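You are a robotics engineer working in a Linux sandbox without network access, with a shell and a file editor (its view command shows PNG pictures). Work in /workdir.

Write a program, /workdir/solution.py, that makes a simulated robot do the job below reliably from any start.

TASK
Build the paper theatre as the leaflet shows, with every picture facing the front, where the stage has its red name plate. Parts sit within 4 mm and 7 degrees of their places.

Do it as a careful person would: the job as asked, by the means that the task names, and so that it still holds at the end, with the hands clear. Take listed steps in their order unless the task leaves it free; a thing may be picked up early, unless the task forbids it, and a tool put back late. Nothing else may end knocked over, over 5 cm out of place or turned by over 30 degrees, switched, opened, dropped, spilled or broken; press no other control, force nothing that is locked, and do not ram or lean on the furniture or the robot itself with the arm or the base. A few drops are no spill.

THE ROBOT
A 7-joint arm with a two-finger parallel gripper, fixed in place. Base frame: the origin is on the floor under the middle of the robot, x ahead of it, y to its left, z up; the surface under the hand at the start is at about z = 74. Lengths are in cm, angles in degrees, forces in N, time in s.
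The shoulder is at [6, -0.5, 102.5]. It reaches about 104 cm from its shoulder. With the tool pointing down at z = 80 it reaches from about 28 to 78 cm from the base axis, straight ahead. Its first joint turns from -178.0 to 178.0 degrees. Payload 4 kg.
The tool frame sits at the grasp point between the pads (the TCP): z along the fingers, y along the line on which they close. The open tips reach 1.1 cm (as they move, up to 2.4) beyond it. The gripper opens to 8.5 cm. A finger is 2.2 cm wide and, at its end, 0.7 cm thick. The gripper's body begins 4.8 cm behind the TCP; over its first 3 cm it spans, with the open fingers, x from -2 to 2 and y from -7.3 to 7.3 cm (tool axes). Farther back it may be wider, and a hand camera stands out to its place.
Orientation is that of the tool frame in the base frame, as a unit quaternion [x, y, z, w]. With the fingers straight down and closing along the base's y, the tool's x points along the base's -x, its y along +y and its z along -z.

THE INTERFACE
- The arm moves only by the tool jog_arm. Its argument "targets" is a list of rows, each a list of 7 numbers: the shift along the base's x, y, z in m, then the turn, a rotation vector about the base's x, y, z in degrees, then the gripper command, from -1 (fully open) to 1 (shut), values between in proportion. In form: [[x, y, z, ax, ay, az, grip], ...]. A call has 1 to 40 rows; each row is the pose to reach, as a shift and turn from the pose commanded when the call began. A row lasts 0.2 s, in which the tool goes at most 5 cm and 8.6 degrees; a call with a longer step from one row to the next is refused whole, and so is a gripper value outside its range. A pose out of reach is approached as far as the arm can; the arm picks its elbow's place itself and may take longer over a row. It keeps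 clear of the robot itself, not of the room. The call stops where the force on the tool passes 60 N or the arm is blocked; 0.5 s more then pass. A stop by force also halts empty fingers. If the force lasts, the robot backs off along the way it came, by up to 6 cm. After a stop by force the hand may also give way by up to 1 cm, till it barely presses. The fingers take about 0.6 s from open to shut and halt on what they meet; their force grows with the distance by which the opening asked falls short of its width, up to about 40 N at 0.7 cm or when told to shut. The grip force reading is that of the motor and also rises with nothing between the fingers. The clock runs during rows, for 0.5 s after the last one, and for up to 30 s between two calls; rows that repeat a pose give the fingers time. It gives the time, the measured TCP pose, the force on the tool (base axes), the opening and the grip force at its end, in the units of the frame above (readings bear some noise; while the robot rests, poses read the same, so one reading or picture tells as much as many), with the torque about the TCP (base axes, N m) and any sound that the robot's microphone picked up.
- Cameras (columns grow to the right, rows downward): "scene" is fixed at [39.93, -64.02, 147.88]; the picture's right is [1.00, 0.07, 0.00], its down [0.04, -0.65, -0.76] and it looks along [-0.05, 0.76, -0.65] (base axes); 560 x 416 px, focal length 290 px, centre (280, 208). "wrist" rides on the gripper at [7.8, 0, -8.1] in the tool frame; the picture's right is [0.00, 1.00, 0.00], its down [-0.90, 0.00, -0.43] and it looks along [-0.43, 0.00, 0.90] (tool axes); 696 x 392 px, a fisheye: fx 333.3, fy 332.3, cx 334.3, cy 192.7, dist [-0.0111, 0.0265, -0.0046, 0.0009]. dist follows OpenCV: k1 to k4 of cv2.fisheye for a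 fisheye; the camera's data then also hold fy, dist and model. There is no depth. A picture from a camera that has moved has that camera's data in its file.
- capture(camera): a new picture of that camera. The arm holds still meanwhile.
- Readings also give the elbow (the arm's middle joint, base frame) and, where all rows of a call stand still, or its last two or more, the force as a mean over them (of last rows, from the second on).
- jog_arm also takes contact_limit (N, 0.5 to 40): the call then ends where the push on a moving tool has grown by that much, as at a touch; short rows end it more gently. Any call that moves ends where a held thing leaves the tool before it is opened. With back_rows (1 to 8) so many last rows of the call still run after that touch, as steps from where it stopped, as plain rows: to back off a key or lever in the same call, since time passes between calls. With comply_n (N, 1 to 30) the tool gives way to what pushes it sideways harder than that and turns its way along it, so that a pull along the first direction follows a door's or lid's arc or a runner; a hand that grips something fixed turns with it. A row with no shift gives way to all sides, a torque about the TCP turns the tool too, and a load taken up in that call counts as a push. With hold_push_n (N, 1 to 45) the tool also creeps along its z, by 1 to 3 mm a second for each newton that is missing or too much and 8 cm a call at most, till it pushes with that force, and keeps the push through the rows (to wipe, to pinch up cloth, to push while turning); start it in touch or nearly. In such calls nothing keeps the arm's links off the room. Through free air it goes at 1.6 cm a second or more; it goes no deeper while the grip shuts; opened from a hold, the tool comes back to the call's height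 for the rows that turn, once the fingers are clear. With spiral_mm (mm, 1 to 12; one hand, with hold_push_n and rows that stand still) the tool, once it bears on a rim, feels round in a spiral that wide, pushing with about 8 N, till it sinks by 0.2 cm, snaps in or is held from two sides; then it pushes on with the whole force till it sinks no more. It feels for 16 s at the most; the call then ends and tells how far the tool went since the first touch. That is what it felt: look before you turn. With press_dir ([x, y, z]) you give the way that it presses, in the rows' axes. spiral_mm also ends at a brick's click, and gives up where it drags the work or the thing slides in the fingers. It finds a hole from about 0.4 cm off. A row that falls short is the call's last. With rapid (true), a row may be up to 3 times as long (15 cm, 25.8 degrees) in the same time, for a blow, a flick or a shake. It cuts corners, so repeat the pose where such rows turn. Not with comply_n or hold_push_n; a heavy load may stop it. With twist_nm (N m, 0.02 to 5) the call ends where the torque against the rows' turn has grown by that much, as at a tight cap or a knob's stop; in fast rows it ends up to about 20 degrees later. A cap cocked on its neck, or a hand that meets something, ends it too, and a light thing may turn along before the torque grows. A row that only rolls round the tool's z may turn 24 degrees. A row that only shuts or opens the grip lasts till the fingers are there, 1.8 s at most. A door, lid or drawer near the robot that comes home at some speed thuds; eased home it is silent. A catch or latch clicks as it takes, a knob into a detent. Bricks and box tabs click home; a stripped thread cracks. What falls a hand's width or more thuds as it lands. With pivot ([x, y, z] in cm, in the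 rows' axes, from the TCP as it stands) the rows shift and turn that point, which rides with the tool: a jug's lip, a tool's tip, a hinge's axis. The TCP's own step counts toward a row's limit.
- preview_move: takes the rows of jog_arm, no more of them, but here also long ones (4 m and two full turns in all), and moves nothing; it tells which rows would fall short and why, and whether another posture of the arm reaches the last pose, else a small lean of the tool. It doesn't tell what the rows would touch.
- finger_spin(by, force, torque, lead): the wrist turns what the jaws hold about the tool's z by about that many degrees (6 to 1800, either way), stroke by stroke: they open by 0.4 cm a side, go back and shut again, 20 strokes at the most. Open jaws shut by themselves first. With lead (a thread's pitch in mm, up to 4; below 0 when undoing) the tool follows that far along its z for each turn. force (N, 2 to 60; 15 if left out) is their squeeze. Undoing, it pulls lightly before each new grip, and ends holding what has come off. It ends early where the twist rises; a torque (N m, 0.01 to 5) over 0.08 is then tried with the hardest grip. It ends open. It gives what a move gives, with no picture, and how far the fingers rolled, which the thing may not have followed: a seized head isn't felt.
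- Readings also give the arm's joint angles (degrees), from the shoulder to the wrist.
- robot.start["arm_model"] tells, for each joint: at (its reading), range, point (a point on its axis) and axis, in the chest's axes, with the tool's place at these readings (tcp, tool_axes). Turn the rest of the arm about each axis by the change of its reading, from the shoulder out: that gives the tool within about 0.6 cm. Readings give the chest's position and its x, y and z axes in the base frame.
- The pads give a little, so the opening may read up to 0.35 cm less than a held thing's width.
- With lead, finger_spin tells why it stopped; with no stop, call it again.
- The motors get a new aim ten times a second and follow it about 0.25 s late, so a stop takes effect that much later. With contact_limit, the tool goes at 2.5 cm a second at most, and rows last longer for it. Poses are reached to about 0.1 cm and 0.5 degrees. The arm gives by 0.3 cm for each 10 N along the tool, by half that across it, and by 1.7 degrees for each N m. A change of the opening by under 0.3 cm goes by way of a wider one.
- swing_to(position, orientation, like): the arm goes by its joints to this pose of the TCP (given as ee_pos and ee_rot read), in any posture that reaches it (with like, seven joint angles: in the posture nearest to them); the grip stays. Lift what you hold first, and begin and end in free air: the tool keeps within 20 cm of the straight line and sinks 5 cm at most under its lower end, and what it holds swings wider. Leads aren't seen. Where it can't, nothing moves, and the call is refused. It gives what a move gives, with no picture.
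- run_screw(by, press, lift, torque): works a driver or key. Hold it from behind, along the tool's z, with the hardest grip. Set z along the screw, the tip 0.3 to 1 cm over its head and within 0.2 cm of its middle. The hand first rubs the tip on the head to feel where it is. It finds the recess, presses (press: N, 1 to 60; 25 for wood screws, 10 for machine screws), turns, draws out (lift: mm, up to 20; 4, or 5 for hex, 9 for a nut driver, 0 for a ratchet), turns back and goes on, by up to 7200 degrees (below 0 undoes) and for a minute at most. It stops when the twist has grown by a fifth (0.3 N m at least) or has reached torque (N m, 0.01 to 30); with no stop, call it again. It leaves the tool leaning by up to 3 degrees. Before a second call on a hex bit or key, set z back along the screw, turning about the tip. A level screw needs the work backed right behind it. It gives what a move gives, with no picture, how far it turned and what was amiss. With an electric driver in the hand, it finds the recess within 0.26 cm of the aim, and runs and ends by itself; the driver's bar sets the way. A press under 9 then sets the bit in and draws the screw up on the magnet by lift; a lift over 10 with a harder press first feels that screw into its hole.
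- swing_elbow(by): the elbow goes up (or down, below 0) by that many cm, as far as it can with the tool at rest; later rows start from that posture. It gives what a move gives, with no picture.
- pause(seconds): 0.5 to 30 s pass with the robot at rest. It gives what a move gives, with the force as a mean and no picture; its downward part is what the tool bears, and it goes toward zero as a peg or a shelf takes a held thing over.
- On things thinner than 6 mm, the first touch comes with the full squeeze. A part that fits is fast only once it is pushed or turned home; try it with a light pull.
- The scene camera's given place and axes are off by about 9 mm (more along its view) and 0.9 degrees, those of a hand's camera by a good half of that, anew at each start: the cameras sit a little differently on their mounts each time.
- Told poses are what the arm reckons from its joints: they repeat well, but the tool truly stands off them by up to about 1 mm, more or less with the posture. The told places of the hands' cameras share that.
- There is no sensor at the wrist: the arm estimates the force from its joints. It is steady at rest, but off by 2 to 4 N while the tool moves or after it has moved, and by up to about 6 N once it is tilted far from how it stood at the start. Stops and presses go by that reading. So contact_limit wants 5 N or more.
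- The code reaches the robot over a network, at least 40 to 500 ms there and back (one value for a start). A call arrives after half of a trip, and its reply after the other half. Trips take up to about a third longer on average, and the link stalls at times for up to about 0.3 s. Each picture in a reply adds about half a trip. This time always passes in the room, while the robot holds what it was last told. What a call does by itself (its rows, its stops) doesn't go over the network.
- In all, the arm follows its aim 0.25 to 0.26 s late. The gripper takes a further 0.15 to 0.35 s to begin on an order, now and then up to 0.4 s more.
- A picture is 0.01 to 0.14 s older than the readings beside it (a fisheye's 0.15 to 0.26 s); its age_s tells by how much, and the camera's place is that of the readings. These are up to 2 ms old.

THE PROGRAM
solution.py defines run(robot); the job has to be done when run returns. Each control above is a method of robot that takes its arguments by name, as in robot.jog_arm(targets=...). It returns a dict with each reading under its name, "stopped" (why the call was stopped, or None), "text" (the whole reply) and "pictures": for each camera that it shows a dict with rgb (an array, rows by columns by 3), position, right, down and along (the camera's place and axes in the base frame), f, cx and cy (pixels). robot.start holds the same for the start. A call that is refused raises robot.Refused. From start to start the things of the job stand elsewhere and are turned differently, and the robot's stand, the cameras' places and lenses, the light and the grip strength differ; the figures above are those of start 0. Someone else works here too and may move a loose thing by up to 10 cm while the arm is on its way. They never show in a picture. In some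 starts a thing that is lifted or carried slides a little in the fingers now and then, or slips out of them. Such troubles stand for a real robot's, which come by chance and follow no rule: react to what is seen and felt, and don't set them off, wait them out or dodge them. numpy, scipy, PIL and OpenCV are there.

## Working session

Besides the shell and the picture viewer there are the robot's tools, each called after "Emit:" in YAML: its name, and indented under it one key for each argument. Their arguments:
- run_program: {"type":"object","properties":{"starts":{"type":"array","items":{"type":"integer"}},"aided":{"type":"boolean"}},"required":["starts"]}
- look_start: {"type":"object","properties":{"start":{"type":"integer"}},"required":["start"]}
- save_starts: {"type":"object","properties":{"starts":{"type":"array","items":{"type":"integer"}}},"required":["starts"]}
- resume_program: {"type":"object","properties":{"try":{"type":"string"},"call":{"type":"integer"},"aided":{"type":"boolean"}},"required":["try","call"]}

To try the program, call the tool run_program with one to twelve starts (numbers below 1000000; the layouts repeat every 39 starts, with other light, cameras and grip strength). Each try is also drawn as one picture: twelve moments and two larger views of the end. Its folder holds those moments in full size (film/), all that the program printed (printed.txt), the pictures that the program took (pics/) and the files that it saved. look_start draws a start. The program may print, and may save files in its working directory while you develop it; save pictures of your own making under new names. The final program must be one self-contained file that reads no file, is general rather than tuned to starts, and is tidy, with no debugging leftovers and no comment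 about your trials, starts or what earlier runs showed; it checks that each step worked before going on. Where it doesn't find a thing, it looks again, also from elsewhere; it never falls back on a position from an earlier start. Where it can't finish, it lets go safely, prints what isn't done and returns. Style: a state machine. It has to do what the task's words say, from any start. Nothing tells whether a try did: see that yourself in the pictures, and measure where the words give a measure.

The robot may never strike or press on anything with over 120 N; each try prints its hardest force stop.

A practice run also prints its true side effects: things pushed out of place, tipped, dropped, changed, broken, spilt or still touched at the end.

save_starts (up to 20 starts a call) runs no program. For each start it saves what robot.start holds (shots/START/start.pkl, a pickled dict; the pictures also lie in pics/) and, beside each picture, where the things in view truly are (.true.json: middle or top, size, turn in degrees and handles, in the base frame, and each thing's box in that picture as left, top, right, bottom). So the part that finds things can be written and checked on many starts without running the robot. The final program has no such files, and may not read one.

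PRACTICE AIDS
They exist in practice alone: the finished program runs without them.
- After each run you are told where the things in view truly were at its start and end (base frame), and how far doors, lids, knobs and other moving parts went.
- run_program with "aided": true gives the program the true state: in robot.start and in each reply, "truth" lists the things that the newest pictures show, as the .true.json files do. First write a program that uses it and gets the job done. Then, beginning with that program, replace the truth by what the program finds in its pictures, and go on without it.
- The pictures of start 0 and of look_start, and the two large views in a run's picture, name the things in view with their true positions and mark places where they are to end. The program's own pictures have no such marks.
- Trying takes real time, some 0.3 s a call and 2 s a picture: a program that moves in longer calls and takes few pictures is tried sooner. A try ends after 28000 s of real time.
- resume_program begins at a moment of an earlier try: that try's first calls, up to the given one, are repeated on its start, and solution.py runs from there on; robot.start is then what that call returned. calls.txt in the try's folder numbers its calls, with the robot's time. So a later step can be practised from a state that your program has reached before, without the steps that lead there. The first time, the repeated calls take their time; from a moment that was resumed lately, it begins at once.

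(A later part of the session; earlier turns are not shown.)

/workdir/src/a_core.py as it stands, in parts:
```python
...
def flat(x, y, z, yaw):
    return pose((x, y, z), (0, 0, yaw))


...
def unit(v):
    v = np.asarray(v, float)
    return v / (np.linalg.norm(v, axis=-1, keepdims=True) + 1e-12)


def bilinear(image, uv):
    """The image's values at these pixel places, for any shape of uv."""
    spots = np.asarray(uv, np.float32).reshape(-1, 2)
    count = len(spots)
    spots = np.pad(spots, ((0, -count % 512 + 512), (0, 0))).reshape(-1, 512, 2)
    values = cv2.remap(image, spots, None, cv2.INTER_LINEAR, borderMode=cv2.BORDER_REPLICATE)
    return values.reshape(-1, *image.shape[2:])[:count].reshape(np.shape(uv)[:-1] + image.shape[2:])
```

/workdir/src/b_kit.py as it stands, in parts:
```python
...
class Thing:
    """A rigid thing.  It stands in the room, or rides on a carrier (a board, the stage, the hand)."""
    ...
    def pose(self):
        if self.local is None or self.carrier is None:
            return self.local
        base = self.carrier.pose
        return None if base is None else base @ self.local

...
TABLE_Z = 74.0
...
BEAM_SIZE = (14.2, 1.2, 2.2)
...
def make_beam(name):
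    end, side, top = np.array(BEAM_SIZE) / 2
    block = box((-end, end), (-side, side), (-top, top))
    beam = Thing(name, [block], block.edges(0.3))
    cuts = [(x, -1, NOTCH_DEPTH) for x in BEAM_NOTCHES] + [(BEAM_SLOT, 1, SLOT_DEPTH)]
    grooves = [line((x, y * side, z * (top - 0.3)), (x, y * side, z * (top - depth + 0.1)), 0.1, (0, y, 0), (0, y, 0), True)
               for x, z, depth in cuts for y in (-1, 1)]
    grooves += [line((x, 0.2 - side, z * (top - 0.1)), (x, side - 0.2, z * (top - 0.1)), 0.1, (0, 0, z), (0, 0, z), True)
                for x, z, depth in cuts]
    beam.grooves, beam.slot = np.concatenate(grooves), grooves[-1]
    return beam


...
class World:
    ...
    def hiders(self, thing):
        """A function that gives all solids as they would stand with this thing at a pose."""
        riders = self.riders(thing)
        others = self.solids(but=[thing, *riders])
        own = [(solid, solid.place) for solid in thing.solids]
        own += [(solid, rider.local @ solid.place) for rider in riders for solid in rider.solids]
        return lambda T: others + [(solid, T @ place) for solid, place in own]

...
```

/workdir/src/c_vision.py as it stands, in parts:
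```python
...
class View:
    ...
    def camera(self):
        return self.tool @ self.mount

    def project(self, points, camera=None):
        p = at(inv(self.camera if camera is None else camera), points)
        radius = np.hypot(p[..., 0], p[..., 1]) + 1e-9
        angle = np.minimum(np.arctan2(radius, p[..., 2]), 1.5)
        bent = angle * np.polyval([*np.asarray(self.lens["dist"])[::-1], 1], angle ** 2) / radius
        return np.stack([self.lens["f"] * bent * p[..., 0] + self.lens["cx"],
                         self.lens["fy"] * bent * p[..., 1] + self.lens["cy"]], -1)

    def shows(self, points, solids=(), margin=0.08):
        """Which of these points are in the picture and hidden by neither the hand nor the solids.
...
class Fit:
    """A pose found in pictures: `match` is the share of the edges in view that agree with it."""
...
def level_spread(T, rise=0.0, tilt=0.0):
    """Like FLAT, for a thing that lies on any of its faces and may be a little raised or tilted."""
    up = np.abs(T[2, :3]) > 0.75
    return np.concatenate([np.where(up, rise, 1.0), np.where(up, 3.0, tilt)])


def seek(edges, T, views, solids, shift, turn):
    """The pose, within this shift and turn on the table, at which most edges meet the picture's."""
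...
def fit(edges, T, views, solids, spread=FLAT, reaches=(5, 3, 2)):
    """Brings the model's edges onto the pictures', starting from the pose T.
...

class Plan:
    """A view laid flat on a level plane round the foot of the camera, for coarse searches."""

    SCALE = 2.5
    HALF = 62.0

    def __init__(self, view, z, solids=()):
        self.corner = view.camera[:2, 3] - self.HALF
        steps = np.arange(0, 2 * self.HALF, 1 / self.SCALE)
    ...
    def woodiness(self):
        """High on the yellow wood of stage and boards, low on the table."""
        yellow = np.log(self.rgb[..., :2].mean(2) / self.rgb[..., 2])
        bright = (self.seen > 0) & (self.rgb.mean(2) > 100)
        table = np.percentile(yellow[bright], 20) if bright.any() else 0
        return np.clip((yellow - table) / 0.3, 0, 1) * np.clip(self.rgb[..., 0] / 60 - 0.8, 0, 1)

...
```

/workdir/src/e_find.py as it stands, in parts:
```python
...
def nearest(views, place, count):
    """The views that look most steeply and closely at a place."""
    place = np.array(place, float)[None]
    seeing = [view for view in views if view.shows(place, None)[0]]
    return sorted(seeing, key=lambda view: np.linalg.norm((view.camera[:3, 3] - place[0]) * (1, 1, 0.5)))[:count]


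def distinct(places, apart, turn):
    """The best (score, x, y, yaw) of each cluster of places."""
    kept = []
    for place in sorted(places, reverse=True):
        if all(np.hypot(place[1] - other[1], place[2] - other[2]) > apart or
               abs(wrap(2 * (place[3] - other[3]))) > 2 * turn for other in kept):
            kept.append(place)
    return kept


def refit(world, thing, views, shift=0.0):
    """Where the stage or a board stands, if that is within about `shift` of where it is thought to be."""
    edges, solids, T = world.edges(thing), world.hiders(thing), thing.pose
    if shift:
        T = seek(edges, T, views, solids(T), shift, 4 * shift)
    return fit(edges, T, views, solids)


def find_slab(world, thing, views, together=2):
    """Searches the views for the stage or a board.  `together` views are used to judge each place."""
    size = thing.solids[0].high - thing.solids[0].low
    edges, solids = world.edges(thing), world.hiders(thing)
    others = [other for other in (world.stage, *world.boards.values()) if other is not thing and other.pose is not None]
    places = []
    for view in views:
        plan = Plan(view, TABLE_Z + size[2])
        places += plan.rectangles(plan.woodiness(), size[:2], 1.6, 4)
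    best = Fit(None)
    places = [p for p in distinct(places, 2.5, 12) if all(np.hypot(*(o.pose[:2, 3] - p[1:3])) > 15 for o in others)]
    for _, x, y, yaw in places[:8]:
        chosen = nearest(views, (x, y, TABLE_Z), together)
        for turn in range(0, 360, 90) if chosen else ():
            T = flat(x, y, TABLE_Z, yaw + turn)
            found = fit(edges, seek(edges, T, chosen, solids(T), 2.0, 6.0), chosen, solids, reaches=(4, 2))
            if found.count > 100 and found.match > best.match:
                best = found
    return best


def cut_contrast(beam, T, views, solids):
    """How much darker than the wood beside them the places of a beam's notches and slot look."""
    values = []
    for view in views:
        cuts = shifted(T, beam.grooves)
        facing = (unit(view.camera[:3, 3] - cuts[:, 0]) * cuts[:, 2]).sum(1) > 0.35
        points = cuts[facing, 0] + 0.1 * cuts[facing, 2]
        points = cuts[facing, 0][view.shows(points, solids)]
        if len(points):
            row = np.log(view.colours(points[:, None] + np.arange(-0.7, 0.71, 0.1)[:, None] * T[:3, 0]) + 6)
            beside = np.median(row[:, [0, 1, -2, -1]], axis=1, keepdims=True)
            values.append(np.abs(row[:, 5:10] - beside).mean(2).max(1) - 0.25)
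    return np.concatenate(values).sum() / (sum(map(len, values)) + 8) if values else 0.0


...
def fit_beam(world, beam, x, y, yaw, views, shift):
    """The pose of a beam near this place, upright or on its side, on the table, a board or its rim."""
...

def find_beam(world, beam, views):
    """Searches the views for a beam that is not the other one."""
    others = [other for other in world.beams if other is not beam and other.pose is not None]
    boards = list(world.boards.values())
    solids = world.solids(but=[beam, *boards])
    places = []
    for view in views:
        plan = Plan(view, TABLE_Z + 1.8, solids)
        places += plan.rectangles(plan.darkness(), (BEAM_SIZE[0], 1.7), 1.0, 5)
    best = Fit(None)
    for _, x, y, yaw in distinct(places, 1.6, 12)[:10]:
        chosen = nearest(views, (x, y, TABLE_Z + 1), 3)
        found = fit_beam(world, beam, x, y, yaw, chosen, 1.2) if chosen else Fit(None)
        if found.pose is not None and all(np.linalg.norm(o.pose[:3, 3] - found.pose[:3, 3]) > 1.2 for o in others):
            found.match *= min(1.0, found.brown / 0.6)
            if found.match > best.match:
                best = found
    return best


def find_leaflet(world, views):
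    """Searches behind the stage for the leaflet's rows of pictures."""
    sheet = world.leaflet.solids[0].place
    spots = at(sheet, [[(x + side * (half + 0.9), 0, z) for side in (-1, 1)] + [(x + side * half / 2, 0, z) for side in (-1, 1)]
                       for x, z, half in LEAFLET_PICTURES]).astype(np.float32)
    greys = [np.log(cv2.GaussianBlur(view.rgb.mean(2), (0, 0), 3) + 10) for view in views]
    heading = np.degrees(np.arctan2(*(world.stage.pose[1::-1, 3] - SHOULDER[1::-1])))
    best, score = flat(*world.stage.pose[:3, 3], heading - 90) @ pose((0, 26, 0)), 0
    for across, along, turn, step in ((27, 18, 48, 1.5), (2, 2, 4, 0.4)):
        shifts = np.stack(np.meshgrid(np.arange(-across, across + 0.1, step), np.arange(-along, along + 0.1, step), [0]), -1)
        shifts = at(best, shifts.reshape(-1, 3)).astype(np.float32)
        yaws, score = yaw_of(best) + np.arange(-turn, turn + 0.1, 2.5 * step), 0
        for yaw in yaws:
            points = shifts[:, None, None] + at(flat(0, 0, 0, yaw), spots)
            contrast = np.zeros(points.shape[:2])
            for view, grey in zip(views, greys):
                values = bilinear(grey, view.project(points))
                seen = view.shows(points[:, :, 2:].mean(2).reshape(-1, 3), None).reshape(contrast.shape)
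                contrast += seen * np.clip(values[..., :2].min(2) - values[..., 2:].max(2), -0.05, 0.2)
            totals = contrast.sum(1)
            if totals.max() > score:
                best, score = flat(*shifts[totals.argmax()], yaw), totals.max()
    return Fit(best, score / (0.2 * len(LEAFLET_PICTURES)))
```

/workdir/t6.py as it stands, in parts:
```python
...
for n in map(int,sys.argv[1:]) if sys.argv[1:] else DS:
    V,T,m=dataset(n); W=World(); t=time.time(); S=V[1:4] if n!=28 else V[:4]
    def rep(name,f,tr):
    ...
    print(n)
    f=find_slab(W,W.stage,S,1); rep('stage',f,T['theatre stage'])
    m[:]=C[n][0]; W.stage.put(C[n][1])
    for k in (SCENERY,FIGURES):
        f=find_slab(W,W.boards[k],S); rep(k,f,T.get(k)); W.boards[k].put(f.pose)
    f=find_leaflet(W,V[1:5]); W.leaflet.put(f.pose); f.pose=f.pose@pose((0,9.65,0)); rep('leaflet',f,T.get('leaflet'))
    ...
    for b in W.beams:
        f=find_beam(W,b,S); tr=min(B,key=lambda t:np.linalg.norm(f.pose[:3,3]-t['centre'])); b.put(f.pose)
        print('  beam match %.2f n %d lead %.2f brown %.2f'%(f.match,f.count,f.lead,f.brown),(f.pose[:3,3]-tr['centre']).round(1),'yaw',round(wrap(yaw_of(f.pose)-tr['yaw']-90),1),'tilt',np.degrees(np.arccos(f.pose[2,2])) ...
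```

View /workdir/v/a.png

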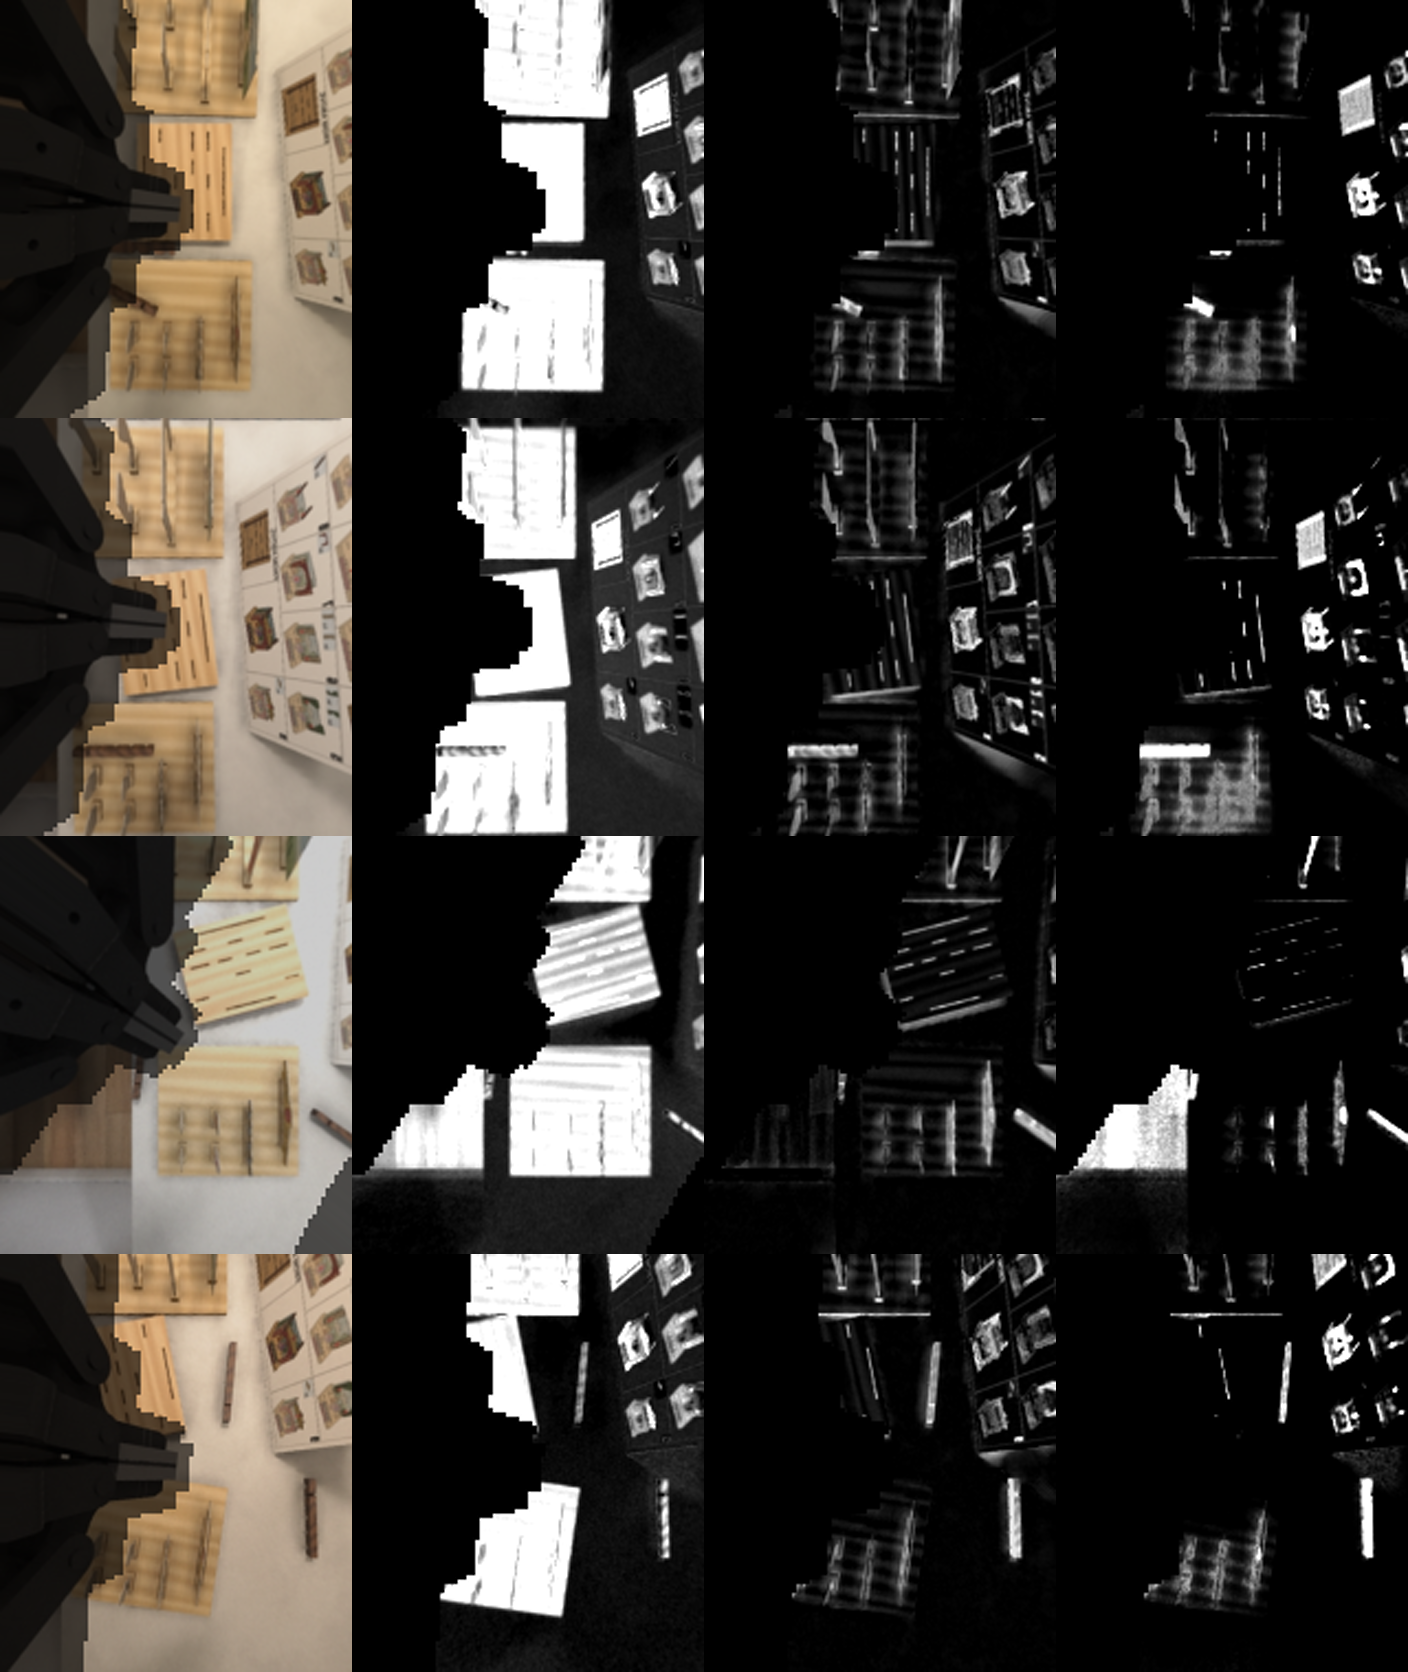

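```bash
cd /workdir && python3 - <<'E'
s=open('src/c_vision.py').read()
s=s[:s.index('class Plan')]+'''def woodiness(colours):
    """High on the yellow wood of stage and boards, low on the table.  Colours are relative to white."""
    yellow = np.log(colours[..., :2].mean(-1) / colours[..., 2])
    return np.clip((yellow - 0.06) / 0.3, 0, 1) * np.clip(colours[..., 0] / 0.25 - 0.6, 0, 1)


def beam_look(colours):
    """High on narrow things that are darker than what lies round them, the more so if reddish."""
    red, green, blue = np.moveaxis(np.log(colours), -1, 0)
    around = cv2.morphologyEx(green, cv2.MORPH_CLOSE, cv2.getStructuringElement(cv2.MORPH_ELLIPSE, (13, 13)))
    return np.clip((around - green) / 0.6, 0, 1) * np.clip(0.35 + (red - green - 0.4 * (green - blue)) / 0.15, 0.2, 1)


class Plan:
    """A feature of the views' colours, laid flat on a level plane, for coarse searches."""

    SCALE = 2.5
    LOW, HIGH = np.array([-15.0, -75.0]), np.array([110.0, 95.0])

    def __init__(self, views, z, feature, solids=()):
        x, y = np.meshgrid(*(np.arange(low, high, 1 / self.SCALE) for low, high in zip(self.LOW, self.HIGH)))
        points = np.stack([x, y, np.full(x.shape, z)], -1)
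        total, weights = np.zeros(x.shape, np.float32), np.zeros(x.shape, np.float32)
        for view in views:
            colours = bilinear(cv2.GaussianBlur(view.rgb, (0, 0), 0.8), view.project(points)) / view.white + 0.02
            coarse = points[::2, ::2]
            seen = view.shows(coarse.reshape(-1, 3), solids).reshape(coarse.shape[:2])
            weight = seen * unit(view.camera[:3, 3] - coarse)[..., 2] ** 6
            weight = cv2.resize(weight.astype(np.float32), x.shape[::-1], interpolation=cv2.INTER_NEAREST)
            total += weight * feature(colours)
            weights += weight
        self.seen = (weights > 0.02).astype(np.float32)
        self.value = self.seen * total / (weights + 1e-9)

    def rectangles(self, size, band, count):
        """Places (score, x, y, yaw) where the feature steps down across all of a rectangle's outline."""
        reach = int((np.hypot(*size) / 2 + band) * self.SCALE) + 1
        x, y = np.meshgrid(*[np.arange(-reach, reach + 1) / self.SCALE] * 2)

        def mean(image, kernel):
            return cv2.filter2D(image, -1, kernel / kernel.sum(), borderType=cv2.BORDER_CONSTANT)

        best, best_yaw = np.zeros_like(self.value), np.zeros_like(self.value)
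        for yaw in np.arange(0, 180, 4.0):
            c, s = np.cos(np.radians(yaw)), np.sin(np.radians(yaw))
            gap = np.maximum(np.abs(c * x + s * y) - size[0] / 2, np.abs(c * y - s * x) - size[1] / 2)
            inner, outer = (np.clip((band / 2 - np.abs(gap + side * band / 2)) * self.SCALE + 0.5, 0, 1)
                            .astype(np.float32) for side in (1, -1))
            share = [np.maximum(mean(self.seen, kernel), 1e-3) for kernel in (inner, outer)]
            score = mean(self.value, inner) / share[0] - mean(self.value, outer) / share[1]
            score *= np.clip(share[0] * 2 - 0.8, 0, 1) * np.clip(share[1] * 3 - 0.6, 0, 1)
            best_yaw[score > best] = yaw
            best = np.maximum(best, score)
        found = []
        while len(found) < count and best.max() > 0.05:
            row, column = np.unravel_index(best.argmax(), best.shape)
            found.append((best[row, column], *(self.LOW + np.array([column, row]) / self.SCALE), best_yaw[row, column]))
            centre, radius = (int(column), int(row)), int(min(4.0, size[1] + 0.3) * self.SCALE)
            stretch = radius if size[1] > 4 else int(size[0] / 3 * self.SCALE)
            cv2.ellipse(best, centre, (stretch, radius), float(best_yaw[row, column]), 0, 360, 0, -1)
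        return found
'''
open('src/c_vision.py','w').write(s)

s=open('src/b_kit.py').read()
s=s.replace('''    beam = Thing(name, [block], block.edges(0.3))
''','''    edges = block.edges(0.1)
    beam = Thing(name, [block], edges[(np.abs(edges[:, 1, 0]) < 0.5) | (np.arange(len(edges)) % 4 == 0)])
''')
open('src/b_kit.py','w').write(s)

s=open('src/e_find.py').read()
a=s.index('def distinct'); b=s.index('def refit')
s=s[:a]+s[b:]
a=s.index('def find_slab'); b=s.index('def cut_contrast')
s=s[:a]+'''def find_slab(world, thing, views, calibrated=True):
    """Searches the views for the stage or a board."""
    size = thing.solids[0].high - thing.solids[0].low
    edges, solids = world.edges(thing), world.hiders(thing)
    others = [other for other in (world.stage, *world.boards.values()) if other is not thing and other.pose is not None]
    best = Fit(None)
    for _, x, y, yaw in Plan(views, TABLE_Z + size[2], woodiness).rectangles(size[:2], 1.6, 7):
        chosen = nearest(views, (x, y, TABLE_Z), 3 if calibrated else 1)
        if not chosen or any(np.hypot(*(other.pose[:2, 3] - (x, y))) < 14 for other in others):
            continue
        for turn in range(0, 360, 90):
            T = flat(x, y, TABLE_Z, yaw + turn)
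            T = seek(edges, T, chosen, solids(T), 2.4, 6.0)
            found = fit(edges, T, chosen, solids, level_spread(T, 0 if calibrated else 1.0), (4, 3, 2))
            if found.count > 100 and found.match > best.match:
                best = found
                best.pose[2, 3] = TABLE_Z
    return best


'''+s[b:]
a=s.index('def find_beam'); b=s.index('def find_leaflet')
s=s[:a]+'''def find_beam(world, beam, views):
    """Searches the views for a beam that is not the other one."""
    others = [other for other in world.beams if other is not beam and other.pose is not None]
    plan = Plan(views, TABLE_Z + 1.8, beam_look, world.solids(but=[beam, *world.boards.values()]))
    best = Fit(None)
    for _, x, y, yaw in plan.rectangles((BEAM_SIZE[0], 1.7), 1.0, 6):
        chosen = nearest(views, (x, y, TABLE_Z + 1), 4)
        found = fit_beam(world, beam, x, y, yaw, chosen, 1.5) if chosen else Fit(None)
        if found.pose is not None and all(np.linalg.norm(o.pose[:3, 3] - found.pose[:3, 3]) > 1.2 for o in others):
            found.match *= min(1.0, found.brown / 0.6)
            if found.match > best.match:
                best = found
    return best


'''+s[b:]
s=s.replace("view.shows(place, None)[0]","view.shows(place)[0]")
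open('src/e_find.py','w').write(s)
s=open('t6.py').read()
s=s.replace("find_slab(W,W.stage,S,1)","find_slab(W,W.stage,S,False)").replace("S=V[1:4] if n!=28 else V[:4]","S=V[:4]").replace("f=find_beam(W,b,S)","f=find_beam(W,b,S+V[5:9])").replace("np.arccos(f.pose[2,2])","np.arccos(np.clip(f.pose[2,2],-1,1))").replace("f=find_slab(W,W.boards[k],S)","f=find_slab(W,W.boards[k],S+V[5:9])")
open('t6.py','w').write(s)
E
(python3 t6.py 2 4 5 8 15 19 > /tmp/a.txt 2>&1 &  python3 t6.py 20 22 25 28 35 49 > /tmp/b.txt 2>&1; wait); cat /tmp/a.txt /tmp/b.txt | cut -c1-110
```

```text
2
  stage          match 0.90 n 257 [-0.3  0. ] 1.2 t 4.3
  scenery board  match 0.65 n 1320 [0.  0.2] 0.0 t 13.9
  figure board   match 0.66 n 1410 [-0.1  0.1] -0.3 t 20.5
  leaflet        match 3.18 n 0 [ 0.3 -0.4] -1.4 t 21.4
  beam match 0.80 n 547 lead 0.33 brown 1.00 [-0.1  0.2 -0.2] yaw -0.1 tilt 10.0 11 t 27.1
  beam match 0.79 n 641 lead 0.12 brown 1.00 [-0.1  0.2  0. ] yaw 5.6 tilt 90.0 90 t 31.2
4
  stage          match 0.90 n 247 [ 0.1 -0.4] -0.1 t 4.1
  scenery board  match 0.62 n 1297 [-0.1 -0.1] -0.1 t 14.3
  figure board   match 0.67 n 1197 [-0.1 -0. ] -0.2 t 21.0
  leaflet        match 2.81 n 0 [-0.8  0.1] -2.5 t 22.0
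  beam match 0.77 n 546 lead 0.39 brown 1.00 [ 0.   0.  -0.3] yaw 0.1 tilt 1.0 0 t 28.3
  beam match 0.62 n 714 lead 0.21 brown 1.00 [-0.  -0.1  0. ] yaw -0.7 tilt 0.0 0 t 33.6
5
  stage          match 0.41 n 230 [ 6.  31.6] -161.5 t 3.5
  scenery board  match 0.76 n 1185 [ 0.1 -0. ] -0.1 t 11.3
  figure board   match 0.79 n 994 [0.1 0. ] -0.0 t 18.6
  leaflet        match 3.24 n 0 [ 0.5 -0.5] -0.2 t 19.5
  beam match 0.77 n 452 lead 0.20 brown 1.00 [0.2 0.  0. ] yaw 0.6 tilt 0.0 0 t 24.8
  beam match 0.67 n 656 lead 0.26 brown 1.00 [0.2 0.1 0. ] yaw 0.4 tilt 0.0 0 t 28.7
8
  stage          match 0.88 n 294 [ 0.6 -0.3] 0.3 t 2.6
  scenery board  match 0.51 n 1978 [-0.3 -0. ] 0.1 t 10.8
  figure board   match 0.72 n 1544 [0.  0.1] -0.6 t 16.0
  leaflet        match 2.80 n 0 [ 0.4 -0.4] 0.7 t 16.9
  beam match 0.79 n 597 lead 0.27 brown 1.00 [-0. -0.  0.] yaw -0.1 tilt 0.0 0 t 20.4
  beam match 0.65 n 666 lead 0.09 brown 1.00 [-0.  -0.1  0. ] yaw -0.3 tilt 0.0 0 t 24.3
15
  stage          match 0.87 n 248 [-0.5  0.1] -0.0 t 3.2
  scenery board  match 0.62 n 1710 [-0.2 -0. ] -0.2 t 8.9
  figure board   match 0.78 n 1513 [ 0.  -0.1] 0.3 t 14.6
  leaflet        match 3.23 n 0 [ 0.1 -0.5] 3.0 t 15.6
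  beam match 0.83 n 571 lead 0.20 brown 1.00 [ 0.  -0.1  0. ] yaw 157.6 tilt 90.0 90 t 20.3
  beam match 0.76 n 836 lead 0.19 brown 1.00 [-0.  -0.1  0. ] yaw 0.4 tilt 0.0 0 t 24.6
19
  stage          match 0.87 n 262 [0.8 0.6] -0.3 t 3.2
  scenery board  match 0.60 n 964 [-0. -0.] 0.2 t 10.8
  figure board   match 0.70 n 1449 [-0.1  0. ] -0.0 t 15.5
  leaflet        match 3.16 n 0 [0.2 0.1] -3.3 t 16.5
  beam match 0.70 n 605 lead 0.22 brown 1.00 [ 0. -0.  0.] yaw 0.1 tilt 0.0 0 t 23.3
  beam match 0.66 n 661 lead 0.24 brown 1.00 [-0.  -0.1  0. ] yaw 0.8 tilt 0.0 0 t 29.3
20
  stage          match 0.91 n 294 [-0.1  0.1] -0.2 t 4.3
  scenery board  match 0.64 n 1387 [0.1 0.1] 0.4 t 12.0
  figure board   match 0.78 n 1150 [-0.   0.1] 0.1 t 17.4
  leaflet        match 2.97 n 0 [-0.8  0.2] 3.3 t 18.4
  beam match 0.77 n 740 lead 0.43 brown 1.00 [-0.1  0.2 -0. ] yaw 0.0 tilt 0.0 0 t 24.7
  beam match 0.56 n 514 lead 0.34 brown 1.00 [-0.1  0.2 -0.6] yaw 0.3 tilt 0.0 11 t 31.7
22
  stage          match 0.85 n 249 [-0.1 -0.5] -0.4 t 4.5
  scenery board  match 0.69 n 1360 [-0.  0.] 0.2 t 14.1
  figure board   match 0.75 n 1513 [0.  0.1] -0.4 t 20.6
  leaflet        match 2.97 n 0 [ 0.6 -0.3] 1.9 t 21.4
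  beam match 0.86 n 653 lead 0.32 brown 1.00 [ 0.1  0.1 -0. ] yaw -0.4 tilt 0.0 0 t 26.6
  beam match 0.80 n 561 lead 0.25 brown 1.00 [ 0.1  0.1 -0. ] yaw -0.1 tilt 0.0 0 t 31.4
25
  stage          match 0.90 n 225 [ 0.8 -0.2] -0.1 t 2.6
  scenery board  match 0.67 n 795 [-0.  0.] -0.3 t 11.2
  figure board   match 0.78 n 1323 [0. 0.] -0.3 t 19.0
  leaflet        match 3.19 n 0 [ 0.4 -0.5] 1.6 t 20.2
  beam match 0.81 n 521 lead 0.18 brown 1.00 [ 0.  0. -0.] yaw -0.1 tilt 0.0 0 t 26.0
  beam match 0.73 n 439 lead 0.18 brown 1.00 [-0. -0.  0.] yaw 30.7 tilt 90.0 90 t 31.2
28
  stage          match 0.41 n 233 [ 23.2 -18.2] 179.9 t 4.1
  scenery board  match 0.71 n 1271 [ 0. -0.] -0.0 t 11.0
  figure board   match 0.69 n 655 [0.1 0. ] 0.4 t 16.0
  leaflet        match 2.11 n 0 [-0.7 -1.7] -3.4 t 16.9
  beam match 0.88 n 616 lead 0.60 brown 1.00 [-0.1 -0.   0. ] yaw 0.3 tilt 0.0 0 t 21.4
  beam match 0.83 n 676 lead 0.23 brown 1.00 [-0.   0.1  0. ] yaw -0.4 tilt 0.0 0 t 26.3
35
  stage          match 0.91 n 277 [0.5 0.3] -0.5 t 3.8
  scenery board  match 0.82 n 710 [-0.  0.] -0.0 t 12.4
  figure board   match 0.78 n 1300 [0.1 0. ] 0.2 t 17.4
  leaflet        match 3.49 n 0 [ 0.2 -0.6] 1.8 t 18.0
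  beam match 0.80 n 593 lead 0.20 brown 1.00 [ 0.1 -0.   0.1] yaw 0.5 tilt 4.0 4 t 23.5
  beam match 0.73 n 499 lead 0.27 brown 1.00 [ 0.   0.1 -0. ] yaw -0.0 tilt 0.0 0 t 29.4
49
  stage          match 0.91 n 290 [ 0.4 -0.2] -0.1 t 3.9
  scenery board  match 0.62 n 1219 [ 0. -0.] -0.6 t 10.7
  figure board   match 0.78 n 1046 [ 0. -0.] -0.2 t 15.1
  leaflet        match 2.60 n 0 [89.638 16.858] -85.39093887660938 t 16.1
  beam match 0.79 n 511 lead 0.05 brown 1.00 [-0.  0.  0.] yaw 2.9 tilt 90.0 90 t 21.5
  beam match 0.71 n 651 lead 0.22 brown 1.00 [ 0.1  0.  -0. ] yaw -0.6 tilt 0.0 0 t 24.8
```

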